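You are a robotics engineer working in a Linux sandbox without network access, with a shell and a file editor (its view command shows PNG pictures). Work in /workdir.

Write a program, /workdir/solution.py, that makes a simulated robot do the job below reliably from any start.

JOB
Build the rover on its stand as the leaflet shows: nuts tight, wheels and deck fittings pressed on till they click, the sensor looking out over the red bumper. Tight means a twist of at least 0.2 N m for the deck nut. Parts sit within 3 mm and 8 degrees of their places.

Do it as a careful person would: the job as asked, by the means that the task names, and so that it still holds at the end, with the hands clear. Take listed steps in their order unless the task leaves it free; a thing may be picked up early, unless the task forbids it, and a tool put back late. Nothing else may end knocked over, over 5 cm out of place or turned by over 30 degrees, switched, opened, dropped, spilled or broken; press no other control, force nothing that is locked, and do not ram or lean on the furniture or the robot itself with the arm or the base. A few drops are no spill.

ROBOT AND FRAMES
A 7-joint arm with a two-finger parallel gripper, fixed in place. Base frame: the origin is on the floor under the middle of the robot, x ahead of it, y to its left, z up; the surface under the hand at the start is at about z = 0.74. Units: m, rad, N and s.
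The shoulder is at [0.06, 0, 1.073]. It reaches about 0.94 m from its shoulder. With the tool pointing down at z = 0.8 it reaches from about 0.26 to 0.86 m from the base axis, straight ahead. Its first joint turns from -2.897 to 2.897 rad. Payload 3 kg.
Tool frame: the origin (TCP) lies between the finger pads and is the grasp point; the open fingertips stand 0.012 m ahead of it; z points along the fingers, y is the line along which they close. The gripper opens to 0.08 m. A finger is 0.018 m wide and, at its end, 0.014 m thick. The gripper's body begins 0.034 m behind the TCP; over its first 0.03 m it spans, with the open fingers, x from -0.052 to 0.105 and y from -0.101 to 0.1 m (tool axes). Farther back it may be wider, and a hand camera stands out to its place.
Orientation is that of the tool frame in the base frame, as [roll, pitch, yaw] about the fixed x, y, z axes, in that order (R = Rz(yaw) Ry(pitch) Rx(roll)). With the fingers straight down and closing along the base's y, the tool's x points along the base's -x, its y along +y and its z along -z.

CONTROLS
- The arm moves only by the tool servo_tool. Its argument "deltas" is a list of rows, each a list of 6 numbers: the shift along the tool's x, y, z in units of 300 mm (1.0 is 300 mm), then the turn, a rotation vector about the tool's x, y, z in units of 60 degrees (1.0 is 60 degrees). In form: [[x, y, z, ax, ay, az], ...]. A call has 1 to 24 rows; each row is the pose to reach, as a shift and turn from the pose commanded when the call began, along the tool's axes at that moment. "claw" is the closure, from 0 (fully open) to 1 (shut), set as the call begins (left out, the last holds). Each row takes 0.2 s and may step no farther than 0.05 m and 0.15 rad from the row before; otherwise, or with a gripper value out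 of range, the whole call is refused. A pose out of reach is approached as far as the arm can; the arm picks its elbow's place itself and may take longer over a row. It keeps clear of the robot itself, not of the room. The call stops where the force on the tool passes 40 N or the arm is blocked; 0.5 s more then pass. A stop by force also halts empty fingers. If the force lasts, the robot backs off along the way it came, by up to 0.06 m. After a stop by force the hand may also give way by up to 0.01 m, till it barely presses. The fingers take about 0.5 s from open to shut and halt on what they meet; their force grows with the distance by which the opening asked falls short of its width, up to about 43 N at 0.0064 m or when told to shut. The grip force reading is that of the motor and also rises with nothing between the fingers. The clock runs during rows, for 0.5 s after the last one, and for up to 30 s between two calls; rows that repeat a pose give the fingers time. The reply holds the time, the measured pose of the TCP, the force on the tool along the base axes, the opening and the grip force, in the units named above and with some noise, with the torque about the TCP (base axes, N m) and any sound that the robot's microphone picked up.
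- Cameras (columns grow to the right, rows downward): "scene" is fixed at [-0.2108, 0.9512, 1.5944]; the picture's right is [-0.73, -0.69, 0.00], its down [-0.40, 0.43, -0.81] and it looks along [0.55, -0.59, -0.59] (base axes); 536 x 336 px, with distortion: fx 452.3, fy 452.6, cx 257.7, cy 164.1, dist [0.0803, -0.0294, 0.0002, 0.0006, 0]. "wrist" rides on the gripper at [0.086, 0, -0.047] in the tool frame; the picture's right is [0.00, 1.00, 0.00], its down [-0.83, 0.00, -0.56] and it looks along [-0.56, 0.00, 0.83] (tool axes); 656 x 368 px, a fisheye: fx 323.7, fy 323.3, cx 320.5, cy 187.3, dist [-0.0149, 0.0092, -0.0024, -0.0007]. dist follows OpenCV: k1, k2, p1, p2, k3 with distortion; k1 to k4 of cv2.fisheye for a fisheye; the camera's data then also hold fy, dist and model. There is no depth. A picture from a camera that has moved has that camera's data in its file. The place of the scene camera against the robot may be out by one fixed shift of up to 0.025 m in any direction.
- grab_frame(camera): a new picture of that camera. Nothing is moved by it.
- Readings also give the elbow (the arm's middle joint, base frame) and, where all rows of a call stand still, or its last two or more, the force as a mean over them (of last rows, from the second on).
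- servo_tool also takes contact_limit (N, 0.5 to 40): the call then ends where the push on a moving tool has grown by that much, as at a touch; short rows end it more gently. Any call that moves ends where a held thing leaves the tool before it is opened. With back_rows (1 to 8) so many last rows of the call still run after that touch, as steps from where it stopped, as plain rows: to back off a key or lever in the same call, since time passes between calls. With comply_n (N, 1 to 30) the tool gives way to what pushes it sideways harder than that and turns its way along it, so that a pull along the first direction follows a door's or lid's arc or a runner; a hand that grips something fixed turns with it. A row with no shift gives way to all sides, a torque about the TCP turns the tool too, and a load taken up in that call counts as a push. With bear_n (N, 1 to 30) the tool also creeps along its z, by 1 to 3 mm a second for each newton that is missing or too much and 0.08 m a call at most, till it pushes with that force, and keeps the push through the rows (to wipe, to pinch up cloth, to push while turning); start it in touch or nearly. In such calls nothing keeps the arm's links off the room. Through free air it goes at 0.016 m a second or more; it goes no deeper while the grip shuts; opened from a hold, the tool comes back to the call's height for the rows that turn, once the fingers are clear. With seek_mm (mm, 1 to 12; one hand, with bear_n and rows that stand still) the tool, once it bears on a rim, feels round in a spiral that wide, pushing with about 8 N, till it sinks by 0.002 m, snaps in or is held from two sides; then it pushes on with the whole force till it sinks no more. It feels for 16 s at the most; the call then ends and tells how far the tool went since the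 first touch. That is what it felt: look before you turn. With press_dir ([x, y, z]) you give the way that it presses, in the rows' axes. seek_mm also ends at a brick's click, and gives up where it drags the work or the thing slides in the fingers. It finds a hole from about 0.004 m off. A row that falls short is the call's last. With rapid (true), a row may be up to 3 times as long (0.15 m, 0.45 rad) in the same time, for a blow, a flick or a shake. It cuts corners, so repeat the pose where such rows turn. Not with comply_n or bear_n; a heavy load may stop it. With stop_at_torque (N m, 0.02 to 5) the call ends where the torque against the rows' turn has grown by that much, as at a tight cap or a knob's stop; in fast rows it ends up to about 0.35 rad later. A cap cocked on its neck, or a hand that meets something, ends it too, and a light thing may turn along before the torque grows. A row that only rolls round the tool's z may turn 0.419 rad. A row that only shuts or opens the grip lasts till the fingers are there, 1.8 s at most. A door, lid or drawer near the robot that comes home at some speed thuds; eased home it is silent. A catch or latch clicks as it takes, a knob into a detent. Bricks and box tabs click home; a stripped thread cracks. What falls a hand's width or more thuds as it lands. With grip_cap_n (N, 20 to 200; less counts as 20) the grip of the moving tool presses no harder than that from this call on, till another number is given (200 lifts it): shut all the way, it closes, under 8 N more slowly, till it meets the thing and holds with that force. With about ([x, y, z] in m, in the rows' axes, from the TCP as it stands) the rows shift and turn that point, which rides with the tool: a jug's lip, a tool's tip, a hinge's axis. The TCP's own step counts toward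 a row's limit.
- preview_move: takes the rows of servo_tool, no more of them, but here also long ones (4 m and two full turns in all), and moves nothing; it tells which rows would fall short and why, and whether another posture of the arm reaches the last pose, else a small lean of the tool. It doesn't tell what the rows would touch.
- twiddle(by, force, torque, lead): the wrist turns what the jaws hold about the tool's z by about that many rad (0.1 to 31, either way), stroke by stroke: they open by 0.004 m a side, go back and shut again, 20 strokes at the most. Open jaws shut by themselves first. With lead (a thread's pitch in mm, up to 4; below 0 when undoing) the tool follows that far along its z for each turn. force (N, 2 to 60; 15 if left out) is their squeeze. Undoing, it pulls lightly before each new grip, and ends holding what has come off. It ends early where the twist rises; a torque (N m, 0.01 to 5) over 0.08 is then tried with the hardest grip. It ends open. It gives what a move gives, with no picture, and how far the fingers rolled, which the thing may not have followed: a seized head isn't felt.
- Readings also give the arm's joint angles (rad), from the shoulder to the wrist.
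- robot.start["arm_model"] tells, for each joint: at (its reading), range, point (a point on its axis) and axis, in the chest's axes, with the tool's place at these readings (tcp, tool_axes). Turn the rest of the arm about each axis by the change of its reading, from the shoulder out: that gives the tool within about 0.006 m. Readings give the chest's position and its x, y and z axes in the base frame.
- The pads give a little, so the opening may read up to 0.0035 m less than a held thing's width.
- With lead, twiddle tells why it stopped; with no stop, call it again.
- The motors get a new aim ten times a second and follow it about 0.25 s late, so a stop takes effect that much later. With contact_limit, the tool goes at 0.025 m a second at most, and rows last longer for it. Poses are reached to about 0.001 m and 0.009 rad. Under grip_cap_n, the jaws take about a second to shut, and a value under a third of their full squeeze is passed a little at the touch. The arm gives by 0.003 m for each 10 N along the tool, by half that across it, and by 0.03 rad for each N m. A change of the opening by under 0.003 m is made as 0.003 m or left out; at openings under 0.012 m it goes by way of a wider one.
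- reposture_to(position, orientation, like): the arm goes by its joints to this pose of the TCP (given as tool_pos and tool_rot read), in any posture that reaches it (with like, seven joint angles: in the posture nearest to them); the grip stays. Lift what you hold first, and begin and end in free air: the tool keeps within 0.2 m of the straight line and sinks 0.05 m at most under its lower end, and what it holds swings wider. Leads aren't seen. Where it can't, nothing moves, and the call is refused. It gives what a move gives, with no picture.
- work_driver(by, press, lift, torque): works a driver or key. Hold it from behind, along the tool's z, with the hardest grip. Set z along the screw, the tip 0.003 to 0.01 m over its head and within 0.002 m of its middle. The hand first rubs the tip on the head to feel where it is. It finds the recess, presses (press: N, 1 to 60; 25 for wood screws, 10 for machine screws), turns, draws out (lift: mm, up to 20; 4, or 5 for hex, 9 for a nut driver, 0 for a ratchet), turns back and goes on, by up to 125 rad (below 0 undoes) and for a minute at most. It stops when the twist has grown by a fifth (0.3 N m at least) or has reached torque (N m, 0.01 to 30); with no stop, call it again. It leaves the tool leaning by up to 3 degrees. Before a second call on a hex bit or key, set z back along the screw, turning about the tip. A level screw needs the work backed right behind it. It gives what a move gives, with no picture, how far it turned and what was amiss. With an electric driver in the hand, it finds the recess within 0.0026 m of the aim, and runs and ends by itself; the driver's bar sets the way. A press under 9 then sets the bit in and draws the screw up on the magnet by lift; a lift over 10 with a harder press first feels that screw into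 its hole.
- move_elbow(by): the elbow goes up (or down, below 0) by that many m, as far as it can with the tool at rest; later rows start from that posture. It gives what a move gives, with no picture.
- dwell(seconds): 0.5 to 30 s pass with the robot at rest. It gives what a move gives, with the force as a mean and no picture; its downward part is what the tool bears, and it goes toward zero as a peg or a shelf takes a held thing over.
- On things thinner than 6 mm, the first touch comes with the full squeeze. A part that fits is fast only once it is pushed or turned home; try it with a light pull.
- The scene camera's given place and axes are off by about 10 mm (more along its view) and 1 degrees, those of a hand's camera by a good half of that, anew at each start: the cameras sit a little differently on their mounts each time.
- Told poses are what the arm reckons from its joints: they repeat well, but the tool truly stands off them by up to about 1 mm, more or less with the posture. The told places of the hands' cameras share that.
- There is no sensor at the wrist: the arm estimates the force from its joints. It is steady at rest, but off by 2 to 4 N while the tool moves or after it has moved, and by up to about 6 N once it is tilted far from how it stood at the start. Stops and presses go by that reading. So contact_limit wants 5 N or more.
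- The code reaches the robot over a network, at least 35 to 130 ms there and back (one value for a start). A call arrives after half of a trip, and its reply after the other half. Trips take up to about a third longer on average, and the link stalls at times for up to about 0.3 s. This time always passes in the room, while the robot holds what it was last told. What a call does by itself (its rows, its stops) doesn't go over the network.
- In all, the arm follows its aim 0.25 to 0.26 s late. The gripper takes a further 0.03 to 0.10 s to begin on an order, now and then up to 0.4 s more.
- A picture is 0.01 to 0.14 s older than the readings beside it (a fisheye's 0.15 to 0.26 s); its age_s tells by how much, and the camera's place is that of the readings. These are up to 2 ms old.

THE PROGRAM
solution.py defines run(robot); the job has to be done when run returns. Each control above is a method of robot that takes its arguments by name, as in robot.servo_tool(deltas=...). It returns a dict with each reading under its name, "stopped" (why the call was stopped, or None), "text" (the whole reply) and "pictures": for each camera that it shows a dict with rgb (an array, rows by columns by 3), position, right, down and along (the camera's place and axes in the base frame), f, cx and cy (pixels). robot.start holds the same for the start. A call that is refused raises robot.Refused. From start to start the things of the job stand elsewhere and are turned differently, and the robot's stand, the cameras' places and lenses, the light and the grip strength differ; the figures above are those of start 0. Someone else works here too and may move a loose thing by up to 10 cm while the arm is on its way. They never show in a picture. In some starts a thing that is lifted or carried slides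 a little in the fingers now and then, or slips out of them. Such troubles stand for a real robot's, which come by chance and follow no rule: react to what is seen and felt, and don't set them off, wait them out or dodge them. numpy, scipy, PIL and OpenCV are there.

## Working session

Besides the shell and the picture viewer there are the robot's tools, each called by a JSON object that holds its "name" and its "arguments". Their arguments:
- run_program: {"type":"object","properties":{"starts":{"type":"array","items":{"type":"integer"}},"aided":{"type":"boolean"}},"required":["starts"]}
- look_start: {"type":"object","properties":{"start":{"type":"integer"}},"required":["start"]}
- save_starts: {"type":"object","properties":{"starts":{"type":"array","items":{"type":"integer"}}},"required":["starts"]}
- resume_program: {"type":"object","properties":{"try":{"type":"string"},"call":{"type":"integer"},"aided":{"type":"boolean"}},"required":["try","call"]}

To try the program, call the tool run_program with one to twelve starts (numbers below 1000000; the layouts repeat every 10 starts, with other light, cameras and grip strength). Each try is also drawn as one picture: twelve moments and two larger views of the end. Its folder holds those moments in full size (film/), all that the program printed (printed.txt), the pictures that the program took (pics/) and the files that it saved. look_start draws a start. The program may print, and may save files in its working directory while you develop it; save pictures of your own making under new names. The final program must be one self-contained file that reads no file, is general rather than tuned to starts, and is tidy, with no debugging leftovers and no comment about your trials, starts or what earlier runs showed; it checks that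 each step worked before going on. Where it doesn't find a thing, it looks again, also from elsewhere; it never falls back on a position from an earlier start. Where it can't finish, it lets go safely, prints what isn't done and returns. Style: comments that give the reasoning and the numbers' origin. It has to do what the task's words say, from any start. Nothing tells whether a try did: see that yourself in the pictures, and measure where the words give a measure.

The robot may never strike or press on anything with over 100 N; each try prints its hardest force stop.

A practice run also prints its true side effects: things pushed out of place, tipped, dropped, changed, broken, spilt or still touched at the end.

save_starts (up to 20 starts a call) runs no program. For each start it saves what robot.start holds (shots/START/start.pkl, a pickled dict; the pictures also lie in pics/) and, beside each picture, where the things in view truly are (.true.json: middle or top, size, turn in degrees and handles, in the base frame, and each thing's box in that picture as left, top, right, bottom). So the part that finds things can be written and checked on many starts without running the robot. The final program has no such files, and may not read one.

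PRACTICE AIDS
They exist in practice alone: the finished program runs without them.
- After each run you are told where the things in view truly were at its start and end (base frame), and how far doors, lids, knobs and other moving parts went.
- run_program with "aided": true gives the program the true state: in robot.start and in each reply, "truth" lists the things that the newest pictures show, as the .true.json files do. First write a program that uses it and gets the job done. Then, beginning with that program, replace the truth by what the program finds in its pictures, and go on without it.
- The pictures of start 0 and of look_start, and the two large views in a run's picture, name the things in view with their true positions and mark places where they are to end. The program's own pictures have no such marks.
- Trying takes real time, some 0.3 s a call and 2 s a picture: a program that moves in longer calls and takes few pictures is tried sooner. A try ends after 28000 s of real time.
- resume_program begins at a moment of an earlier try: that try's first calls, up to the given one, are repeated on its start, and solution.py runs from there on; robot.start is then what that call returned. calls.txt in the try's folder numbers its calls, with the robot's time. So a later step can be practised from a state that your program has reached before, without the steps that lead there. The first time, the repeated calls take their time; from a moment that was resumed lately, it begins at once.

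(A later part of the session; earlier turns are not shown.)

```bash
cd /workdir; cat src/a_geom.py src/b_solid.py src/c_shapes.py
```

```text
import functools
import heapq
import itertools
import time

import cv2
import numpy as np
from scipy.spatial.transform import Rotation

# ---------------------------------------------------------------------------
# Poses are 4 x 4 matrices.  Lengths are metres, except in the shape tables.
# ---------------------------------------------------------------------------
MM = 0.001
DEG = np.pi / 180
EX, EY, EZ = np.eye(3)


def unit(v):
    v = np.asarray(v, float)
    return v / np.maximum(np.linalg.norm(v, axis=-1, keepdims=True), 1e-12)


def pose(p=(0, 0, 0), R=None):
    T = np.eye(4)
    T[:3, 3] = p
    if R is not None:
        T[:3, :3] = R
    return T


def shift(x=0.0, y=0.0, z=0.0):
    return pose((x, y, z))


def turn(vector):
    return pose(R=cv2.Rodrigues(np.asarray(vector, float))[0])


def rot_x(a):
    return turn(a * EX)


def rot_y(a):
    return turn(a * EY)


def rot_z(a):
    return turn(a * EZ)


def inv(T):
    return pose(-T[:3, :3].T @ T[:3, 3], T[:3, :3].T)


def apply(T, points):
    return np.asarray(points, float) @ T[:3, :3].T + T[:3, 3]


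def moved(T, offset):
    """T displaced along the base axes."""
    return pose(T[:3, 3] + offset, T[:3, :3])


def rotvec(T):
    return Rotation.from_matrix(T[:3, :3]).as_rotvec()


def gap(A, B):
    """Distance and angle between two poses."""
    D = inv(A) @ B
    return np.linalg.norm(D[:3, 3]), np.linalg.norm(rotvec(D))


def blend(A, B, t):
    D = inv(A) @ B
    return A @ pose(t * D[:3, 3]) @ turn(t * rotvec(D))


def heading(v):
    return np.arctan2(v[1], v[0])


def level(a):
    return np.array([np.cos(a), np.sin(a), 0.0])


def wrap(a):
    return (a + np.pi) % (2 * np.pi) - np.pi


def frame(z, x, p=(0, 0, 0)):
    """The pose with this z axis whose x axis is as near to x as it can be."""
    z = unit(z)
    x = unit(x - z * (z @ x))
    return pose(p, np.stack([x, np.cross(z, x), z], 1))


# ---------------------------------------------------------------------------
# Solids.  Every thing is a few boxes, rods and balls.  The same shapes serve
# to predict edges in a picture and to keep the hand clear.
# ---------------------------------------------------------------------------
TABLE_Z = 0.7405

# Colours (R, G, B) of upward faces in a picture scaled so that the table is 1, 1, 1.
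PAINT = {
    "table": (1.0, 1.0, 1.0),
    "blue": (0.25, 0.5, 1.05),
    "orange": (1.55, 0.66, 0.17),
    "red": (1.4, 0.25, 0.22),
    "yellow": (1.5, 1.15, 0.2),
    "brass": (1.15, 0.78, 0.12),
    "green": (0.2, 0.75, 0.28),
    "wood": (1.3, 1.0, 0.6),
    "black": (0.3, 0.3, 0.3),
    "white": (1.4, 1.4, 1.38),
    "label": (1.4, 1.4, 1.38),
    "steel": (1.2, 1.2, 1.2),
    "paper": (1.5, 1.5, 1.45),
    "hole": (0.3, 0.3, 0.3),
    "hand": (0.5, 0.5, 0.5),
}
COLOUR = {name: i for i, name in enumerate(PAINT)}
RGB = np.array(list(PAINT.values()))


class Solid:
    def __init__(self, kind, colour, T, half, bevel=0.0):
        self.kind, self.colour, self.T = kind, COLOUR[colour], T
        self.half, self.bevel = np.asarray(half, float), bevel
        self.radius = np.linalg.norm(self.half)
        self.points = self.skin(np.clip(self.radius / 4, 3 * MM, 10 * MM))

    def distance(self, p):
        """Signed distance of points given in the solid's own frame."""
        if self.kind == "ball":
            return np.linalg.norm(p, axis=-1) - self.half[0]
        if self.kind == "rod":
            q = np.stack([np.hypot(p[..., 0], p[..., 1]), np.abs(p[..., 2])], -1) - self.half[1:]
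        else:
            q = np.abs(p) - self.half
        return np.linalg.norm(np.maximum(q, 0), axis=-1) + np.minimum(q.max(-1), 0)

    def hit(self, o, d):
        """Depth (inf for a miss) and normal where the rays from o along d enter."""
        d = np.where(np.abs(d) < 1e-9, 1e-9, d)
        t0, t1 = (-self.half - o) / d, (self.half - o) / d
        near, far = np.minimum(t0, t1), np.maximum(t0, t1)
        normal = -np.sign(d) * np.eye(3)[near.argmax(1)]
        near, far = near.max(1), far.min(1)
        if self.kind != "box":
            round_axes = np.array([1, 1, self.kind == "ball"])
            e, c = d * round_axes, o * round_axes
            a, b = (e * e).sum(1), e @ c
            root = b * b - a * (c @ c - self.half[0] ** 2)
            width = np.sqrt(np.maximum(root, 0))
            enter, leave = (-b - width) / a, (-b + width) / a
            side = enter >= near
            normal[side] = (c + e[side] * enter[side, None]) / self.half[0]
            near, far = np.maximum(near, enter), np.where(root > 0, np.minimum(far, leave), -1)
        return np.where((near < far) & (near > 0), near, np.inf), normal

    def edges(self, step):
        """Points along the fixed edges, with the normals of the two faces that meet there."""
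        rows = [np.zeros((0, 9))]
        if self.kind == "box":
            for a, s, t in itertools.product(range(3), (-1, 1), (-1, 1)):
                along, n1, n2 = np.roll(np.eye(3), -a, 0) * [[1], [s], [t]]
                u = spread(self.half[a] - self.bevel, step)
                p = (n1 + n2) * self.half + np.outer(u, along)
                rows.append(np.hstack([p, np.tile(np.r_[n1, n2], (len(p), 1))]))
        elif self.kind == "rod":
            out = ring(max(12, int(2 * np.pi * self.half[0] / step)))
            for s in (-1, 1):
                rows.append(np.hstack([(out + s * EZ) * self.half, out, np.tile(s * EZ, (len(out), 1))]))
        return np.vstack(rows)

    def limb(self, eye, step):
        """Points and tangents where the round surface turns away from the eye."""
        r = self.half[0]
        if self.kind == "ball":
            F = frame(eye, np.array([0.6, 0.48, 0.64]))[:3, :3]
            out = ring(int(2 * np.pi * r / step))
            return r * out @ F.T, np.cross(EZ, out) @ F.T
        reach = np.hypot(eye[0], eye[1])
        if self.kind == "box" or reach <= r:
            return np.zeros((0, 3)), np.zeros((0, 3))
        u = np.outer(spread(self.half[2] - self.bevel, step), EZ)
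        p = np.vstack([r * level(heading(eye) + s * np.arccos(r / reach)) + u for s in (-1, 1)])
        return p, np.tile(EZ, (len(p), 1))

    def skin(self, step):
        """Points all over the surface, corners included."""
        if self.kind == "box":
            axes = [np.linspace(-h, h, int(2 * h / step) + 2) for h in self.half]
            p = np.stack(np.meshgrid(*axes), -1).reshape(-1, 3)
            return p[(np.abs(p) > self.half - 1e-9).any(1)]
        r, h = self.half[1:]
        out = ring(max(8, int(2 * np.pi * r / step)))
        if self.kind == "ball":
            return np.vstack([r * (out * np.cos(a) + EZ * np.sin(a)) for a in np.linspace(-1.4, 1.4, 7)])
        side = [r * out + z * EZ for z in np.linspace(-h, h, int(2 * h / step) + 2)]
        ends = [k * ring(max(3, int(2 * np.pi * k / step))) + z * EZ
                for k in np.arange(r - step, 0, -step) for z in (-h, h)]
        return np.vstack(side + ends)


def spread(half, step):
    n = int(2 * half / step + 0.3)
    return (np.arange(n) - (n - 1) / 2) * step


def ring(n):
    a = np.arange(n) * 2 * np.pi / n
    return np.stack([np.cos(a), np.sin(a), 0 * a], 1)


def box(colour, x, y, z, bevel=0.0):
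    """Each extent is (from, to) in mm, or one number for -it to +it."""
    low, high = np.array([sorted(e) if np.ndim(e) else (-e, e) for e in (x, y, z)]).T * MM
    return Solid("box", colour, pose((low + high) / 2), (high - low) / 2, bevel * MM)


def rod(colour, radius, axis, span, at=(0, 0, 0), bevel=0.0):
    middle = (np.array(at) + np.mean(span) * axis) * MM
    half = np.array([radius, radius, np.ptp(span) / 2]) * MM
    return Solid("rod", colour, frame(axis, np.roll(axis, 1), middle), half, bevel * MM)


def ball(colour, radius, at):
    return Solid("ball", colour, pose(np.array(at) * MM), [radius * MM] * 3)


class Shape:
    def __init__(self, *solids):
        self.solids = solids
        self.points = np.vstack([apply(s.T, s.skin(3.5 * MM if s.radius < 0.15 else 10 * MM)) for s in solids])
        low, high = self.points.min(0), self.points.max(0)
        self.middle = (low + high) / 2
        self.radius = np.linalg.norm(self.points - self.middle, axis=1).max()
        self.step = np.clip(self.radius / 20, 1.2 * MM, 3 * MM)
        self.edges = [s.edges(self.step) for s in solids]

    def outline(self, eye):
        """Edge points that face the eye: sharp corner, rounded place, tangent, solid's number."""
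        rows = []
        for i, (solid, edges) in enumerate(zip(self.solids, self.edges)):
            e = apply(inv(solid.T), eye)
            p, n1, n2 = np.split(edges, 3, 1)
            f1, f2 = (n1 * (e - p)).sum(1, keepdims=True), (n2 * (e - p)).sum(1, keepdims=True)
            # On a rounded edge the outline lies where the normal is square to the view.
            m = unit(np.where(f1 * f2 < 0, n1 * np.abs(f2) + n2 * np.abs(f1), n1 + n2))
            keep = np.maximum(f1, f2)[:, 0] > 0
            limb, along = solid.limb(e, self.step)
            sharp = np.vstack([p[keep], limb])
            true = np.vstack([(p + solid.bevel * (m - n1 - n2))[keep], limb])
            along = np.vstack([np.cross(n1, n2)[keep], along]) @ solid.T[:3, :3].T
            rows.append(np.c_[apply(solid.T, sharp), apply(solid.T, true), along, np.full(len(sharp), i)])
        rows = np.vstack(rows)
        return rows[:, 0:3], rows[:, 3:6], rows[:, 6:9], rows[:, 9].astype(int)


class Body:
    """A shape at a pose in the base frame."""

    def __init__(self, shape, T):
        self.shape, self.T = shape, T

    @property
    def middle(self):
        return apply(self.T, self.shape.middle)

    def distance(self, points):
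        p = apply(inv(self.T), points)
        return np.min([s.distance(apply(inv(s.T), p)) for s in self.shape.solids], 0)


def cast(bodies, eye, rays):
    """First hit of each ray: depth, colour, normal, and the numbers of the body and its solid."""
    n = len(rays)
    depth = np.where(rays[:, 2] < 0, (TABLE_Z - 0.005 - eye[2]) / np.minimum(rays[:, 2], -1e-6), 9.0)
    colour, normal, owner = np.zeros(n, int), np.tile(EZ, (n, 1)), np.full((n, 2), -1)

    def passing(middle, radius):
        v = middle - eye
        return np.flatnonzero(rays @ v > np.sqrt(max(v @ v - radius ** 2, 0)) - 1e-9 - (v @ v < radius ** 2))

    for b, body in enumerate(bodies):
        if not len(passing(body.middle, body.shape.radius)):
            continue
        for s, solid in enumerate(body.shape.solids):
            T = body.T @ solid.T
            i = passing(T[:3, 3], solid.radius)
            if len(i):
                t, face = solid.hit((eye - T[:3, 3]) @ T[:3, :3], rays[i] @ T[:3, :3])
                first = t < depth[i]
                i = i[first]
                depth[i], colour[i], owner[i] = t[first], solid.colour, (b, s)
                normal[i] = face[first] @ T[:3, :3].T
    return depth, colour, normal, owner


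def pocket(x, y, a, b):
    """Walls 3 mm thick and 6 mm high round a floor of 2a by 2b."""
    return [box("blue", (x - a - 3.1, x + a + 3.1), (y + s * b, y + s * (b + 3.1)), (0, 6.1)) for s in (-1, 1)] + \
           [box("blue", (x + s * a, x + s * (a + 3.1)), (y - b, y + b), (0, 6.1)) for s in (-1, 1)]


CORNERS = list(itertools.product((1, -1), (1, -1)))
CHASSIS = Shape(
    box("blue", 83.9, 52.8, (-4, 0)),
    box("red", (77, 84), 45, (0, 14.2), 1),
    *pocket(0, 0, 29.35, 17.35),
    *[wall for sx, sy in CORNERS for wall in pocket(39 * sx, 40 * sy, 31.35, 9.85)],
    *[rod("blue", 2.7, EZ, (0, 22), (52 * s, 0, 0)) for s in (1, -1)],
    *[rod("steel", 3.1, EZ, (22, 39.6), (52 * s, 0, 0), 2) for s in (1, -1)],
    box("wood", 92, 45, (-9, -4)),
    box("wood", 18, 60, (-9, -4)),
    *[box("wood", (85 * s, 92 * s), 30, (-4, 1.8)) for s in (1, -1)],
    *[box("wood", 18, (54 * s, 60 * s), (-4, 1.8)) for s in (1, -1)])
STAND = Shape(box("wood", 70, 30, (-54, -9)))
DECK = Shape(
    box("orange", (-84, 108), 50, (0, 4)),
    box("black", 12.1, 15.1, (4, 20), 1),
    *[rod("hole", 3.5, EZ, (-0.02, 4.02), (52 * s, 0, 0)) for s in (1, -1)],
    *[rod("orange", 3.1, EZ, (4, 11.5), (95, 38 * s, 0)) for s in (1, -1)],
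    box("orange", (91.5, 98.5), 5, (4, 12.5)))
PACK = Shape(box("black", 28.9, 16.9, 9.5, 1.5), box("label", 20, 13, (9.4, 9.52)))
MOTOR = Shape(
    box("yellow", (-31, 7.5), 9.4, 11, 1),
    box("steel", (7.5, 26.5), 8.5, 11, 3),
    box("black", (26.5, 30.7), 7.6, 9.3, 1),
    rod("white", 3.9, EY, (9.4, 15.4), (-19.5, 0, 0)),
    rod("white", 2.8, EY, (15.4, 25.4), (-19.5, 0, 0), 0.5))
SPACER = Shape(rod("white", 7.4, EZ, (-11, 11)), rod("hole", 3.2, EZ, (-11.02, 11.02)))
NUT = Shape(rod("brass", 12.75, EZ, (-7, 7)), rod("hole", 3, EZ, (-7.02, 7.02)))
WHEEL = Shape(
    rod("black", 27.9, EZ, (-10, 10), bevel=3),
    rod("white", 20.5, EZ, (-10.02, 10.02)),
    rod("hole", 2.8, EZ, (-10.04, 0)),
    rod("red", 4.4, EZ, (0, 10.5)))
# One wheel's half of a cradle: the board and two chocks.
CRADLE = Shape(box("wood", 50, 20, (0, 5)), *[box("wood", (17 * s, 23 * s), 20, (5, 10)) for s in (1, -1)])
CONTROL = Shape(box("green", 21.8, 27.8, 11, 1.5), box("label", 18, 24, (10.9, 11.02)))
BEACON = Shape(rod("black", 8, EZ, (0, 9.2)), rod("red", 7.9, EZ, (9.2, 16)), ball("red", 7.88, (0, 0, 16)))
SENSOR = Shape(
    box("white", 10, 11, (0, 25.7), 0.5),
    box("white", (-8.6, 2.6), 23, (25.7, 46), 1.5),
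    *[rod("steel", 7.3, EX, (2.6, 12.6), (0, 12.6 * s, 36)) for s in (1, -1)],
    *[rod("black", 6.6, EX, (2.6, 12.62), (0, 12.6 * s, 36)) for s in (1, -1)])
LEAFLET_WIDTH = 0.43
LEAFLET = Shape(box("paper", (-310, 0), 220, (-3, 0)))

# The hand in the tool frame: its tapering bar, the box opposite the camera, the camera, the wrist.
PALM = Shape(
    box("hand", 20, 101, (-60, -34)),
    box("hand", 26, 102, (-85, -55)),
    box("hand", 32, 102, (-145, -80)),
    box("hand", (-52, -20), 20, (-82, -45)),
    box("hand", (20, 105), 22, (-90, -58)),
    box("hand", (72, 97), 22, (-60, -52)),
    box("hand", (72, 88), 22, (-52, -45)),
    box("hand", 48, 48, (-230, -110)))
# One finger, with its pad at y = 0.
FINGER = Shape(
    box("hand", 9, (0, 14.2), (-7, 12)),
    box("hand", 9.5, (2, 18), (-13, -7)),
    box("hand", 10, (5, 22.5), (-19, -13)),
    box("hand", 10.5, (9, 26), (-36, -19)))


def fingers(tool, opening):
    return [Body(FINGER, tool @ rot_z(a) @ shift(y=opening / 2)) for a in (0, np.pi)]


def resting(shape, T):
    """The shape turned as by T, lying on the table with its middle over the origin."""
    return moved(T, np.r_[-apply(T, shape.middle)[:2], TABLE_Z - apply(T, shape.points)[:, 2].min()])


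class Kind:
    """What the parts of one kind have in common.

    key    the colour by which to spot one.
    ups    its own axes that may point up when it lies on the table; the first `usual` of
           them are how it is laid out, the others how it may lie after a fall.
    grips  (point in mm, closing axis, width in mm), the best first.
    fold   in how many turns about its z it looks alike; 0 for a round part.
    rise   how many mm above the grip's point to hold it, so that the fingertips clear its seat."""

    def __init__(self, name, count, shape, key, ups, usual, grips, fold, rise=0):
        self.name, self.count, self.shape, self.key = name, count, shape, COLOUR[key]
        self.fold, self.rise = fold, rise * MM
        # The turns that leave it as it was; a nut and a spacer go on either way up.
        self.alike = np.array([rot_z(a * DEG) @ rot_x(b) for a in range(0, 360, 360 // (fold or 24))
                               for b in ((0, np.pi) if name in ("nut", "spacer") else (0,))])
        self.flips = [np.eye(4)]  # the turns after which it looks much the same from afar
        self.grips = [(np.array(point) * MM, axis, width * MM) for point, axis, width in grips]
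        self.rests = [resting(shape, inv(frame(up, EX if abs(up[0]) < 0.5 else EZ))) for up in ups]
        self.laid, self.fallen = self.rests[:usual], self.rests[usual:]


# Laid face down, the sensor rests on its eyes and its foot, 4 degrees off level.
FACE_DOWN = np.array([-np.cos(4 * DEG), 0, np.sin(4 * DEG)])
KINDS = {k.name: k for k in (
    Kind("deck", 1, DECK, "orange", [EZ], 1, [((0, 0, 19), EY, 30), ((0, 0, 19), EX, 24)], 1),
    Kind("wheel", 4, WHEEL, "black", [EZ, EY, -EZ], 0, [((0, 0, 0), EY, 56), ((0, 0, 0), EZ, 20)], 0, 5),
    Kind("control unit", 1, CONTROL, "green", [EZ, -EZ, EX, EY], 1, [((0, 0, 0), EX, 44), ((0, 0, 0), EY, 56)], 2, 4),
    Kind("power pack", 1, PACK, "black", [EZ, -EZ, EY, EX], 1, [((0, 0, 0), EY, 34), ((0, 0, 0), EX, 58)], 2, 11),
    Kind("motor", 4, MOTOR, "yellow", [EZ, -EZ, EY, EX], 2,
         [((-2.5, 0, 0), EY, 19), ((-2.5, 0, 0), EZ, 22), ((0, 0, 0), EX, 62)], 1, 11),
    Kind("nut", 2, NUT, "yellow", [EZ, EY], 1, [((0, 0, 0), EY, 25.5), ((0, 0, 0), EZ, 14)], 0, 7.5),
    Kind("beacon", 2, BEACON, "red", [EY, EZ], 1, [((0, 0, 11), EY, 16), ((0, 0, 12), EZ, 24)], 0, 4),
    Kind("sensor", 1, SENSOR, "white", [FACE_DOWN, EZ, EX, -EZ], 1, [((-2, 0, 36), EY, 46), ((0, 0, 12), EY, 22)], 1, 4),
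    Kind("spacer", 2, SPACER, "white", [EZ, EY], 1, [((0, 0, 0), EY, 14.8), ((0, 0, 0), EZ, 22)], 0, 6))}
KINDS["wheel"].laid = [moved(KINDS["wheel"].rests[1], 5 * MM * EZ)]  # it stands on the board of its cradle
KINDS["wheel"].flips.append(rot_x(np.pi))
KINDS["motor"].flips.append(rot_x(np.pi))
ROVER = Kind("chassis", 1, CHASSIS, "blue", [EZ], 1, [], 1)
ROVER.rests[0][2, 3] += 45 * MM  # the stand's pedestal


class Part(Body):
    def __init__(self, kind, T):
        super().__init__(kind.shape, T)
        self.kind, self.fitted = kind, False
        self.share = self.score = 0.0  # how well its edges were met, and how well it matched in all
        self.vouched = False  # whether it was seen from several sides after a trouble
        self.cleared = None  # the pose in which it was found to stay within reach as the rover grows
        self.failed = []  # the tool's poses in which taking it went wrong
```

```bash
cd /workdir; cat src/d_picture.py; 
```

```text
# ---------------------------------------------------------------------------
# Pictures, and fitting the shapes' edges to them
# ---------------------------------------------------------------------------
# Rows: brightness (played down, since shadows change it), red-green, yellow-blue.
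OPPONENT = np.array([[0.33, 0.33, 0.33], [0.7, -0.7, 0.0], [0.4, 0.4, -0.8]], np.float32)

PALE = RGB.min(1) > 0.9  # the whites and greys


class Picture:
    def __init__(self, data, mount=np.eye(4), hand=()):
        self.focal = np.array([data["f"], data["fy"]])
        self.centre = np.array([data["cx"], data["cy"]])
        self.dist, self.fisheye = np.array(data["dist"], float), data["model"] == "fisheye"
        self.told = frame(data["along"], data["right"], data["position"])
        self.T, self.hand = self.told @ mount, list(hand)
        rgb = data["rgb"].astype(np.float32)
        self.size = np.array(rgb.shape[1::-1])
        # The grey table fills most of any picture: its colour gives the cast and the exposure.
        sample = rgb[::4, ::4].reshape(-1, 3)
        grey = (np.ptp(sample, axis=1) < 0.3 * sample.max(1)) & (sample.max(1) > 45)
        self.rgb = rgb / np.median(sample[grey] if grey.any() else sample + 1, 0).astype(np.float32)
        self.channels = self.rgb @ OPPONENT.T

    def labels(self):
        return paints(self)

    @property
    def eye(self):
        return self.T[:3, 3]

    def project(self, points):
        p = (points - self.eye) @ self.T[:3, :3]
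        r, k = np.maximum(np.hypot(p[..., 0], p[..., 1]), 1e-9), self.dist
        if self.fisheye:
            a = np.minimum(np.arctan2(r, p[..., 2]), 1.4)
            a = a * np.polyval([k[3], k[2], k[1], k[0], 1], a * a)
        else:
            a = np.minimum(r / np.maximum(p[..., 2], 1e-6), 1.3)
            a = a * np.polyval([k[4], k[1], k[0], 1], a * a)
        return self.centre + self.focal * p[..., :2] * (a / r)[..., None]

    def rays(self, pixels):
        n = ((np.asarray(pixels, float) - self.centre) / self.focal).reshape(-1, 1, 2)
        undo = cv2.fisheye.undistortPoints if self.fisheye else cv2.undistortPoints
        n = undo(n, np.eye(3), self.dist).reshape(-1, 2)
        return unit(np.c_[n, np.ones(len(n))] @ self.T[:3, :3].T)

    def on_plane(self, pixels, z):
        d = self.rays(pixels)
        return self.eye + d * ((z - self.eye[2]) / np.minimum(d[:, 2:], -0.05))

    def inside(self, pixels, border=4):
        # The fisheye's image circle ends 1.08 rad off its axis.
        lit = np.linalg.norm((pixels - self.centre) / self.focal, axis=-1) < 1.03
        return lit & (pixels >= border).all(-1) & (pixels < self.size - 1 - border).all(-1)


def sample(image, pixels):
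    flat = pixels.reshape(-1, 2).astype(np.float32)
    grid = np.resize(flat, (len(flat) // 512 + 1, 512, 2))
    values = cv2.remap(image, grid, None, cv2.INTER_LINEAR, borderMode=cv2.BORDER_REPLICATE)
    return values.reshape(-1, *image.shape[2:])[:len(flat)].reshape(pixels.shape[:-1] + image.shape[2:])


class Edges:
    """The edges of one body that a picture should show, with the change of colour across each."""

    def __init__(self, picture, body, others):
        self.picture, self.body = picture, body
        sharp, true, along, solid = body.shape.outline(apply(inv(body.T), picture.eye))
        points, along = apply(body.T, sharp), along @ body.T[:3, :3].T
        pixels = picture.project(points)
        tangent = picture.project(points + MM * along) - pixels
        length = np.linalg.norm(tangent, axis=1)
        span = np.linalg.norm(points - picture.eye, axis=1)
        keep = picture.inside(pixels) & (length * span > 0.3 * MM * picture.focal[0])
        self.points = true[keep]
        self.normal = unit(tangent[keep]) @ [[0, 1], [-1, 0]]
        if not keep.any():
            return
        # Rays close by and a blur's width off, on both sides, tell what meets at the edge.
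        probes = pixels[keep] + np.array([-2.6, -0.4, 0.4, 2.6])[:, None, None] * self.normal
        hits = cast([body] + list(others) + picture.hand, picture.eye, picture.rays(probes))
        depth, colour, normal, owner = (h.reshape(4, keep.sum(), *h.shape[1:]) for h in hits)
        own = ((owner[1:3, :, 0] == 0) & (owner[1:3, :, 1] == solid[keep])).any(0)
        seen = own & (depth[1:3].min(0) > span[keep] - 2 * MM) & (colour != COLOUR["hand"]).all(0)
        # Upright faces get less light, and so does what lies behind an edge.
        shade = 0.72 + 0.28 * normal[..., 2]
        shade *= np.where(depth > span[keep] + 3.5 * MM, np.where(colour == 0, 0.92, 0.72), 1)
        expected = RGB[colour] * shade[..., None] @ OPPONENT.T
        change = expected[2] - expected[1]
        size = np.linalg.norm(change, axis=1)
        crowd = np.linalg.norm(expected[[0, 3]] - expected[[1, 2]], axis=2).sum(0)
        weight = np.minimum(size / 0.4, 1) / (1 + (3 * crowd / (size + 1e-6)) ** 2)
        weight *= np.minimum(length[keep] * body.shape.step / MM / 3, 1)  # points 3 px apart count fully
        seen &= (size > 0.08) & (weight > 0.03)
        self.points, self.normal, self.change, self.weight = \
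            self.points[seen], self.normal[seen], unit(change[seen]), weight[seen]
        # Close to the hand, in its shadow, white may as well look darker than grey.
        self.either = (PALE[colour[1:3]].all(0) & (span[keep] < 0.2))[seen]

    def pixels(self):
        return self.picture.project(apply(self.body.T, self.points))

    def search(self, reach):
        """Find each edge within reach (px) of where it is expected."""
        steps = np.arange(-2 * int(reach + 2.5), 2 * int(reach + 2.5) + 1) / 2
        start = self.pixels()
        line = start[:, None] + steps[:, None] * self.normal[:, None]
        side = (self.normal @ [[0, 1], [-1, 0]])[:, None]
        profile = sum(sample(self.picture.channels, line + k * side) for k in (-1, 0, 1)) / 3
        value = np.einsum("nsc,nc->ns", profile, self.change)
        slope = (value[:, 3:-1] - value[:, 1:-3] + value[:, 4:] - value[:, :-4]) / 3
        slope[self.either] = np.abs(slope[self.either])
        left, peak, right, at = slope[:, :-2], slope[:, 1:-1], slope[:, 2:], steps[3:-3]
        merit = np.where((peak >= left) & (peak > right), peak, 0) * np.exp(-(at / reach) ** 2)
        i, j = np.arange(len(merit)), merit.argmax(1)
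        left, peak, right = left[i, j], peak[i, j], right[i, j]
        offset = at[j] + np.clip(0.25 * (right - left) / np.maximum(2 * peak - left - right, 1e-6), -0.5, 0.5)
        self.found = start + offset[:, None] * self.normal
        # The grain makes slopes of about 0.01 a pixel.
        self.strength = np.clip((peak - 0.012) / 0.04, 0, 1) * (merit[i, j] > 0)

    def misfit(self):
        return ((self.found - self.pixels()) * self.normal).sum(1)

    def jacobian(self, T):
        """Pixels along the normal for a twist of the body, given in the frame T."""
        points = apply(self.body.T, self.points)
        shifted = self.picture.project(points + 1e-5 * T[:3, :3].T[:, None]) - self.picture.project(points)
        slope = (shifted * self.normal).sum(2).T / 1e-5
        return np.hstack([slope, np.cross(apply(inv(T), points), slope)])


def twist(x):
    return pose(x[:3]) @ turn(x[3:])


def agreement(edges):
    """The share of the expected edges that the pictures show in place, and their total weight."""
    total = sum(e.weight.sum() for e in edges)
    met = sum((e.weight * e.strength * np.exp(-(e.misfit() / 1.3) ** 2)).sum() for e in edges)
    return met / max(total, 1e-6), total


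def fit(body, pictures, others, slack, axes=None, reaches=(6, 4, 3, 2, 2)):
    """Move the body so that its edges meet those of the pictures.

    slack holds how far it may be expected to shift along and turn about the three
    axes (default: the base's), about its middle.  Returns the agreement and its weight."""
    home = body.T
    F = pose(body.middle, None if axes is None else axes[:3, :3])
    x = np.zeros(6)
    for k, reach in enumerate(reaches):
        if k in (0, len(reaches) - 3):
            edges = [e for e in (Edges(p, body, others) for p in pictures) if len(e.points)]
        for e in edges:
            e.search(reach)
        for _ in range(3):
            H = np.diag(1 / np.maximum(slack, 1e-7) ** 2)
            g = -H @ x
            for e in edges:
                r, J = e.misfit(), e.jacobian(moved(F, F[:3, :3] @ x[:3]))
                w = e.weight * e.strength / (1 + (r / (0.3 * reach)) ** 2) ** 2
                H, g = H + J.T @ (w[:, None] * J), g + J.T @ (w * r)
            x = x + np.linalg.solve(H, g)
            body.T = F @ twist(x) @ inv(F) @ home
    return agreement(edges)


def calibrate(chassis, pictures, others, mount):
    """Fit the chassis, which stands level at a known height, and the camera's mount together.

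    The told place of the camera is off by about 6 mm and 0.6 degrees, always alike.  Each
    picture is also off by a little of its own, since the arm's readings are not exact.
    Returns the mount and the agreement of the edges."""
    slack = np.r_[[8 * MM] * 3, [1 * DEG] * 3,
                  1, 1, 0.15 * MM, 1e-5, 1e-5, 1,
                  np.tile([0.15 * MM] * 3 + [0.03 * DEG] * 3, len(pictures))]
    x = np.r_[mount[:3, 3], rotvec(mount), np.zeros(len(slack) - 6)]
    home = shift(*chassis.T[:2, 3], ROVER.rests[0][2, 3]) @ rot_z(heading(chassis.T[:, 0]))
    for reach in (14, 10, 7, 5, 3, 2, 2):
        edges = [(j, e) for j, p in enumerate(pictures) if len((e := Edges(p, chassis, others)).points)]
        for _, e in edges:
            e.search(reach)
        for _ in range(3):
            H = np.diag(1 / slack ** 2)
            g = -H @ x
            for j, e in edges:
                r, camera = e.misfit(), -e.jacobian(e.picture.T)
                J = np.hstack([camera, e.jacobian(pose(chassis.T[:3, 3])), camera])
                k = np.r_[0:12, 12 + 6 * j:18 + 6 * j]
                w = e.weight * e.strength / (1 + (r / (0.3 * reach)) ** 2) ** 2
                H[np.ix_(k, k)] += J.T @ (w[:, None] * J)
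                g[k] += J.T @ (w * r)
            x = x + np.linalg.solve(H, g)
            chassis.T = moved(home @ turn(x[9:12]), x[6:9])
            for picture, d in zip(pictures, x[12:].reshape(-1, 6)):
                picture.T = picture.told @ twist(x[:6]) @ twist(d)
    return twist(x[:6]), agreement([e for _, e in edges])[0]
```

```bash
cd /workdir; cat src/e_find.py
```

```text
# ---------------------------------------------------------------------------
# Finding things: colour blobs say where to try, a drawn template says how the
# thing lies, and its edges then give the exact pose.
# ---------------------------------------------------------------------------
UNKNOWN = COLOUR["hand"]


def match_table():
    """MATCH[expected, seen]: +1 where a pixel bears a paint out, -1 where it belies it."""
    M = 2 * np.eye(len(PAINT)) - 1
    c = COLOUR
    M[c["brass"], c["yellow"]] = 1
    M[[c["brass"], c["yellow"]], c["wood"]] = 0  # yellow blurred into grey
    M[c["white"], c["wood"]] = 0  # white lit by the cradle
    M[c["label"], [c["white"], c["table"], c["black"], c["wood"]]] = 1, 0, 0, 0  # it has print on it
    M[c["steel"], [c["table"], c["white"], c["black"]]] = 0, 0.6, -0.4
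    M[c["hole"], [c["table"], c["black"], c["wood"], c["yellow"], c["white"], c["orange"]]] = 0.5, 1, 0.5, 0, 0, 0
    M[:, UNKNOWN] = M[UNKNOWN] = M[c["table"]] = 0
    return M


MATCH = match_table()
# The same for what lies behind a part.  The table may be in shade or in the sun.
BACK = MATCH.copy()
BACK[COLOUR["table"], :UNKNOWN] = -1
BACK[COLOUR["table"], [COLOUR["table"], COLOUR["white"], COLOUR["black"]]] = 0.3, 0, 0
BACK[COLOUR["white"], COLOUR["table"]] = BACK[COLOUR["steel"], COLOUR["table"]] = 0.3


def paints(picture):
    """The paint of each pixel.  The limits lie midway between the paints' hues and saturations."""
    hue, sat, value = cv2.split(cv2.cvtColor(cv2.GaussianBlur(picture.rgb, (3, 3), 0.6), cv2.COLOR_RGB2HSV))
    hue = (hue + 60) % 360 - 60
    label = np.where(sat < 0.33, COLOUR["table"], UNKNOWN).astype(np.uint8)
    label[(value < 0.45) & (sat < 0.5)] = COLOUR["black"]
    for name, low, high, least in (("wood", 20, 48, 0.33), ("blue", 205, 240, 0.5), ("red", -25, 11, 0.5),
                                   ("orange", 11, 30, 0.66), ("yellow", 31, 64, 0.62), ("green", 95, 155, 0.33)):
        label[(hue > low) & (hue < high) & (sat > least) & (value > (0.45 if name == "wood" else 0.18))] = COLOUR[name]
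    # White is grey that is brighter than any 45 mm square of grey it could be part of.
    grey = label == COLOUR["table"]
    span = (picture.eye[2] - TABLE_Z) / max(-picture.T[2, 2], 0.6)
    square = np.ones((int(picture.focal[0] * 0.045 / span) | 1,) * 2, np.uint8)
    inner = cv2.erode(grey.astype(np.uint8), np.ones((5, 5), np.uint8)) > 0
    floor = cv2.erode(np.where(inner, cv2.blur(value, (5, 5)), 9).astype(np.float32), square)
    ground = cv2.dilate(np.where(floor < 9, floor, 0).astype(np.float32), square)
    label[grey & (value > 1.2 * ground)] = COLOUR["white"]
    columns, rows = np.meshgrid(*map(np.arange, picture.size))
    label[~picture.inside(np.dstack([columns, rows]), 1)] = UNKNOWN
    return cover(picture, label, picture.hand)


def cover(picture, label, bodies):
    """Blot these bodies out of a picture of labels."""
    for body in bodies:
        for solid in body.shape.solids:
            points = apply(body.T @ solid.T, solid.points)
            points = points[unit(points - picture.eye) @ picture.T[:3, 2] > 0.3]
            if len(points) > 2:
                hull = cv2.convexHull(np.round(picture.project(points)).astype(np.int32))
                cv2.fillConvexPoly(label, hull, UNKNOWN)
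                cv2.polylines(label, [hull], True, UNKNOWN, 3)
    return label


def blobs(picture, label, colour, z):
    """Middle (at height z) and area of each patch of one paint."""
    mask = cv2.morphologyEx((label == colour).astype(np.uint8), cv2.MORPH_OPEN, np.ones((2, 2), np.uint8))
    _, _, stats, centres = cv2.connectedComponentsWithStats(mask)
    keep = np.flatnonzero(stats[1:, 4] > 12) + 1
    if not len(keep):
        return []
    points = picture.on_plane(centres[keep], z)
    areas = stats[keep, 4] * ((points - picture.eye) ** 2).sum(1) / picture.focal.prod()
    return list(zip(points, areas))


def template(picture, body, count, others=()):
    """A grid of pixels over the body, the paint that each should show, and the grid's pitch."""
    reach = picture.focal[0] * body.shape.radius / np.linalg.norm(body.middle - picture.eye) * 1.1
    steps = np.linspace(-reach, reach, count)
    pixels = picture.project(body.middle) + np.stack(np.meshgrid(steps, steps), -1).reshape(-1, 2)
    _, colour, normal, owner = cast([body, *others], picture.eye, picture.rays(pixels))
    colour[(colour == COLOUR["white"]) & (normal[:, 2] < 0.7)] = COLOUR["steel"]  # in shade it is as grey as the table
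    hit = owner[:, 0] == 0
    return pixels[hit], colour[hit], steps[1] - steps[0]


def look_up(label, pixels):
    u = np.clip(np.round(pixels).astype(int), 0, np.array(label.shape[::-1]) - 1)
    return label[u[..., 1], u[..., 0]]


def slide(picture, label, body, count, stride):
    """Slide the body's template over the labels: the best share of it borne out, and the pose there."""
    pixels, colour, pitch = template(picture, body, count)
    steps = np.arange(-6, 7) * pitch * stride
    shifts = np.stack(np.meshgrid(steps, steps), -1).reshape(-1, 2)
    score = MATCH[colour, look_up(label, pixels + shifts[:, None])].sum(1) - 1e-3 * np.abs(shifts).sum(1)
    best = score.argmax()
    middle = picture.on_plane(picture.project(body.middle) + shifts[best], body.middle[2])[0]
    return score[best] / max(len(colour), 1), moved(body.T, middle - body.middle)


def spun(T, about, angle):
    """T turned about the upright through a point."""
    return pose(about) @ rot_z(angle) @ pose(-about) @ T


def guesses(picture, label, kind, rests, spot):
    """The poses near the spot under which the kind best covers the labels."""
    rough = []
    for rest in rests:
        alike = kind.fold if abs(rest[2, 2]) > 0.9 else 1
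        turns = 24 // alike if alike else 1
        trials = [slide(picture, label, Part(kind, shift(*spot[:2]) @ rot_z(i * 15 * DEG) @ rest), 20, 1.2)
                  for i in range(turns)]
        rough += [t for i, t in enumerate(trials) if t[0] >= max(trials[i - 1][0], trials[(i + 1) % turns][0])]
    rough.sort(key=lambda t: -t[0])
    fine = [max((slide(picture, label, Part(kind, spun(T, apply(T, kind.shape.middle), a * DEG)), 32, 0.4)
                 for a in (0, -5, 5, -10, 10)), key=lambda t: t[0])
            for share, T in rough[:4] if share > max(0.1, 0.65 * rough[0][0])]
    return [T for share, T in fine if share > max(0.15, 0.7 * max(f[0] for f in fine))]


def likeness(body, pictures, others):
    """How well the paints agree, from -1 to 1.  Small patches, like a wheel's cap, weigh more than their share."""
    total, count = np.zeros(len(PAINT)), np.zeros(len(PAINT))
    for picture in pictures:
        pixels, colour, _ = template(picture, body, 40, others)
        seen = look_up(picture.labels, pixels)
        told = (seen != UNKNOWN) & (~np.isin(colour, (COLOUR["steel"], COLOUR["label"])) | (MATCH[colour, seen] != 0))
        np.add.at(total, colour[told], MATCH[colour, seen][told])
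        np.add.at(count, colour[told], 1)
    return (total / np.sqrt(count + 9)).sum() / max((count / np.sqrt(count + 9)).sum(), 1e-6)


def seeing(body, pictures, most):
    """The nearest of the pictures that have the body in their frame."""
    fit_in = [p for p in pictures if p.inside(p.project(body.middle), 8)]
    return sorted(fit_in, key=lambda p: np.linalg.norm(p.eye - body.middle))[:most]


def near(body, others, distance=0.12):
    return [o for o in others if o is not body and
            np.linalg.norm(o.middle - body.middle) < distance + o.shape.radius + body.shape.radius]


# A part on the table may shift and turn on it; the table's height is known to about half a millimetre.
ON_TABLE = np.array([10 * MM, 10 * MM, 0.3 * MM, 0.2 * DEG, 0.2 * DEG, 20 * DEG])


SURE = 0.45  # a score that only the real thing gets, even from afar
FAIR = 0.33  # look-alikes stay under 0.3


def judge(part, pictures, others, slack=ON_TABLE, axes=None, reaches=(6, 4, 3, 2, 2)):
    """Fit the part and score it from 0 to 1 by its edges and its paints."""
    others = near(part, others)
    share, weight = fit(part, pictures, others, slack, axes, reaches)
    part.share = share * min(weight / 8, 1)
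    part.score = part.share * max(likeness(part, pictures, others), 0)
    return part.score


def overlap(a, b):
    inner = apply(a.T, 0.5 * (a.shape.points[::5] + a.shape.middle))
    return b.distance(inner).min() < 0


def search(kind, wanted, pictures, known, where, fallen=False):
    """What looks like this kind at places that `where` admits, the best first."""
    rests = kind.laid + kind.fallen * fallen
    height = apply(rests[0], kind.shape.middle)[2]
    size = kind.shape.radius ** 2
    seeds = []
    for picture in pictures:
        label = cover(picture, picture.labels.copy(), known)
        seeds += [(np.linalg.norm(spot - picture.eye) * (1 + abs(np.log(area / size / 1.3))), spot, picture, label)
                  for spot, area in blobs(picture, label, kind.key, height)
                  if 0.08 * size < area < 8 * size and where(spot)]
    best = []
    for _, spot, picture, label in sorted(seeds, key=lambda s: s[0]):
        if any(p.score > SURE and np.linalg.norm(p.middle - spot) < 0.9 * kind.shape.radius for p in best):
            continue
        for T in guesses(picture, label, kind, rests, spot):
            part = Part(kind, T)
            judge(part, seeing(part, pictures, 3), known)
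            rivals = [p for p in best if overlap(part, p)]
            if part.score > max([0.1] + [p.score for p in rivals]) and \
                    not any(overlap(part, o) for o in near(part, known, 0)):
                best = [p for p in best if p not in rivals] + [part]
        if sum(p.score > SURE for p in best) >= wanted:
            break
    return sorted(best, key=lambda p: -p.score)


@functools.cache
def surface(kind):
    """About 200 points all over a kind, from its middle, with their normals and paints."""
    random, middle, rows = np.random.default_rng(0), 2 * EZ, []
    body = Body(kind.shape, pose(middle - kind.shape.middle))
    for along in unit(random.normal(size=(60, 3))):
        eye = middle - along
        rays = unit(along + random.uniform(-1, 1, (40, 2)) @ frame(along, EX)[:3, :2].T * kind.shape.radius)
        depth, colour, normal, owner = cast([body], eye, rays)
        rows.append(np.c_[eye + rays * depth[:, None] - middle, normal, colour][owner[:, 0] == 0])
    rows = random.permutation(np.vstack(rows))[:200]
    colour = rows[:, 6].astype(int)
    return rows[:, :3], rows[:, 3:6], np.where(colour == COLOUR["white"], COLOUR["steel"], colour)


class Backdrop:
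    """What a picture would show, at every third pixel, if there were only the known bodies."""

    def __init__(self, picture, known):
        self.picture = picture
        self.pixels = np.dstack(np.meshgrid(*(np.arange(0, n, 3) for n in picture.size)))
        self.rays = picture.rays(self.pixels).reshape(*self.pixels.shape[:2], 3)
        depth, colour, _, _ = cast(known, picture.eye, self.rays.reshape(-1, 3))
        self.depth, self.colour = depth.reshape(self.rays.shape[:2]), colour.reshape(self.rays.shape[:2])

    def unexplained(self, kind):
        """Where a paint of this kind shows that is not expected: the points on the backdrop, and the rays to them."""
        seen = look_up(self.picture.labels, self.pixels)
        own = (seen == kind.key) | (seen == COLOUR["table"]) & (kind.key == COLOUR["white"])
        odd = cv2.erode((own & (BACK[self.colour, seen] <= 0)).astype(np.uint8), np.ones((2, 2), np.uint8)) > 0
        return np.c_[self.picture.eye + self.rays[odd] * self.depth[odd, None], self.rays[odd]]

    def gain(self, points, normals, colour):
        """How much better the picture is explained by each of these sets of surface points."""
        view = self.picture.eye - points
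        span, pixels = np.linalg.norm(view, axis=-1), self.picture.project(points)
        seen = look_up(self.picture.labels, pixels)
        shown = np.maximum((normals * view).sum(-1) / span, 0) * (span < look_up(self.depth, pixels / 3) + 3 * MM)
        return (shown * (MATCH[colour, seen] - BACK[look_up(self.colour, pixels / 3), seen])).sum(-1)


# A part that leans on something may be any way round.
ASKEW = np.r_[[4 * MM] * 3, [8 * DEG] * 3]


def rummage(kind, pictures, known, spot):
    """Look near the spot for a part that has fallen on something, so that neither its height nor its lie is known.

    Random poses in front of the unexplained patches are improved step by step; the best is returned, or None."""
    backdrops, random = [Backdrop(p, known) for p in pictures], np.random.default_rng(0)
    patches = np.vstack([b.unexplained(kind) for b in backdrops])
    patches = patches[np.linalg.norm(patches[:, :2] - spot[:2], axis=1) < 0.2]
    if len(patches) < 4:
        return None
    (points, normals, colour), size = surface(kind), kind.shape.radius

    def gain(R, p):
        at, facing = points @ R.transpose(0, 2, 1) + p[:, None], normals @ R.transpose(0, 2, 1)
        sunk = np.maximum(TABLE_Z - at[..., 2].min(1) - 2 * MM, 0)
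        return sum(b.gain(at, facing, colour) for b in backdrops) - 5 * sunk / MM

    def jolts(n, angle):
        return Rotation.from_rotvec(random.normal(0, angle, (n, 3))).as_matrix()

    n = 2400
    lies = np.array([rot_z(a * DEG) @ rest for rest in kind.rests for a in range(0, 360, 10)])[:, :3, :3]
    picks = random.choice(patches, n)
    R = jolts(n, 0.3) @ random.choice(lies, n)
    p = picks[:, :3] - picks[:, 3:] * random.uniform(0, size + 0.01, (n, 1)) + random.normal(0, 0.3 * size, (n, 3))
    value = gain(R, p)
    for stage, keep in enumerate((100, 60, 60, 40, 40, 24, 24, 16, 16, 12)):
        best, brood, scale = np.argsort(-value)[:keep], 900 // keep, 0.8 ** stage
        R, p = np.repeat(R[best], brood, 0), np.repeat(p[best], brood, 0)
        child = np.arange(len(p)) % brood > 0  # the first of each brood is the parent itself
        R[child] = jolts(child.sum(), 0.25 * scale) @ R[child]
        p[child] += random.normal(0, (0.1 * size + 2 * MM) * scale, (child.sum(), 3))
        value = gain(R, p).reshape(keep, brood)
        best = np.arange(keep) * brood + value.argmax(1)
        R, p, value = R[best], p[best], value.max(1)
    parts = [Part(kind, pose(p[i], R[i]) @ pose(-kind.shape.middle) @ flip)
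             for i in np.argsort(-value)[:5] if value[i] > 0 for flip in kind.flips]
    for part in parts:
        judge(part, pictures, known, ASKEW, reaches=(9, 6, 4, 3, 2, 2))
    return max((part for part in parts if rests_on(part, known)), key=lambda part: part.score, default=None)


def rests_on(part, known):
    """Whether the part touches the table or a body, and is not sunk in one."""
    points = apply(part.T, part.shape.points)
    distance = np.min([points[:, 2] - TABLE_Z] + [b.distance(points) for b in near(part, known, 0.01)], 0)
    return distance.min() < 4 * MM and np.mean(distance < -2 * MM) < 0.2


def find_leaflet(pictures, chassis):
    """The leaflet leans back at 60 degrees behind the rover; its white foot is a long straight edge on the table."""
    back, across = np.meshgrid(np.arange(0.1, 0.5, 0.004), np.arange(-0.6, 0.6, 0.005), indexing="ij")
    grid = np.stack([-back, across, 0 * back], -1)
    best = -np.inf, None
    for yaw in np.arange(-26, 27, 2) * DEG:
        F = pose(np.r_[chassis.T[:2, 3], TABLE_Z]) @ rot_z(heading(chassis.T[:, 0]) + yaw)
        step, count = np.zeros((2, len(back) - 3, back.shape[1]))
        for picture in pictures:
            pixels = picture.project(apply(F, grid))
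            white, seen = sample(picture.rgb, pixels).min(2), look_up(picture.labels, pixels) != UNKNOWN
            both = seen[3:] & seen[:-3]
            step += both * (np.clip(white[3:] - np.maximum(white[:-3], 0.85), 0, 0.35) - 0.1)
            count += both
        score = cv2.blur(step / np.maximum(count, 1), (int(LEAFLET_WIDTH / 0.005), 1), borderType=cv2.BORDER_CONSTANT)
        i, j = np.unravel_index(score.argmax(), score.shape)
        if score[i, j] > best[0]:
            best = score[i, j], F @ pose(grid[i + 1, j]) @ rot_y(60 * DEG)
    return Body(LEAFLET, best[1]) if best[0] > 0.06 else None
```

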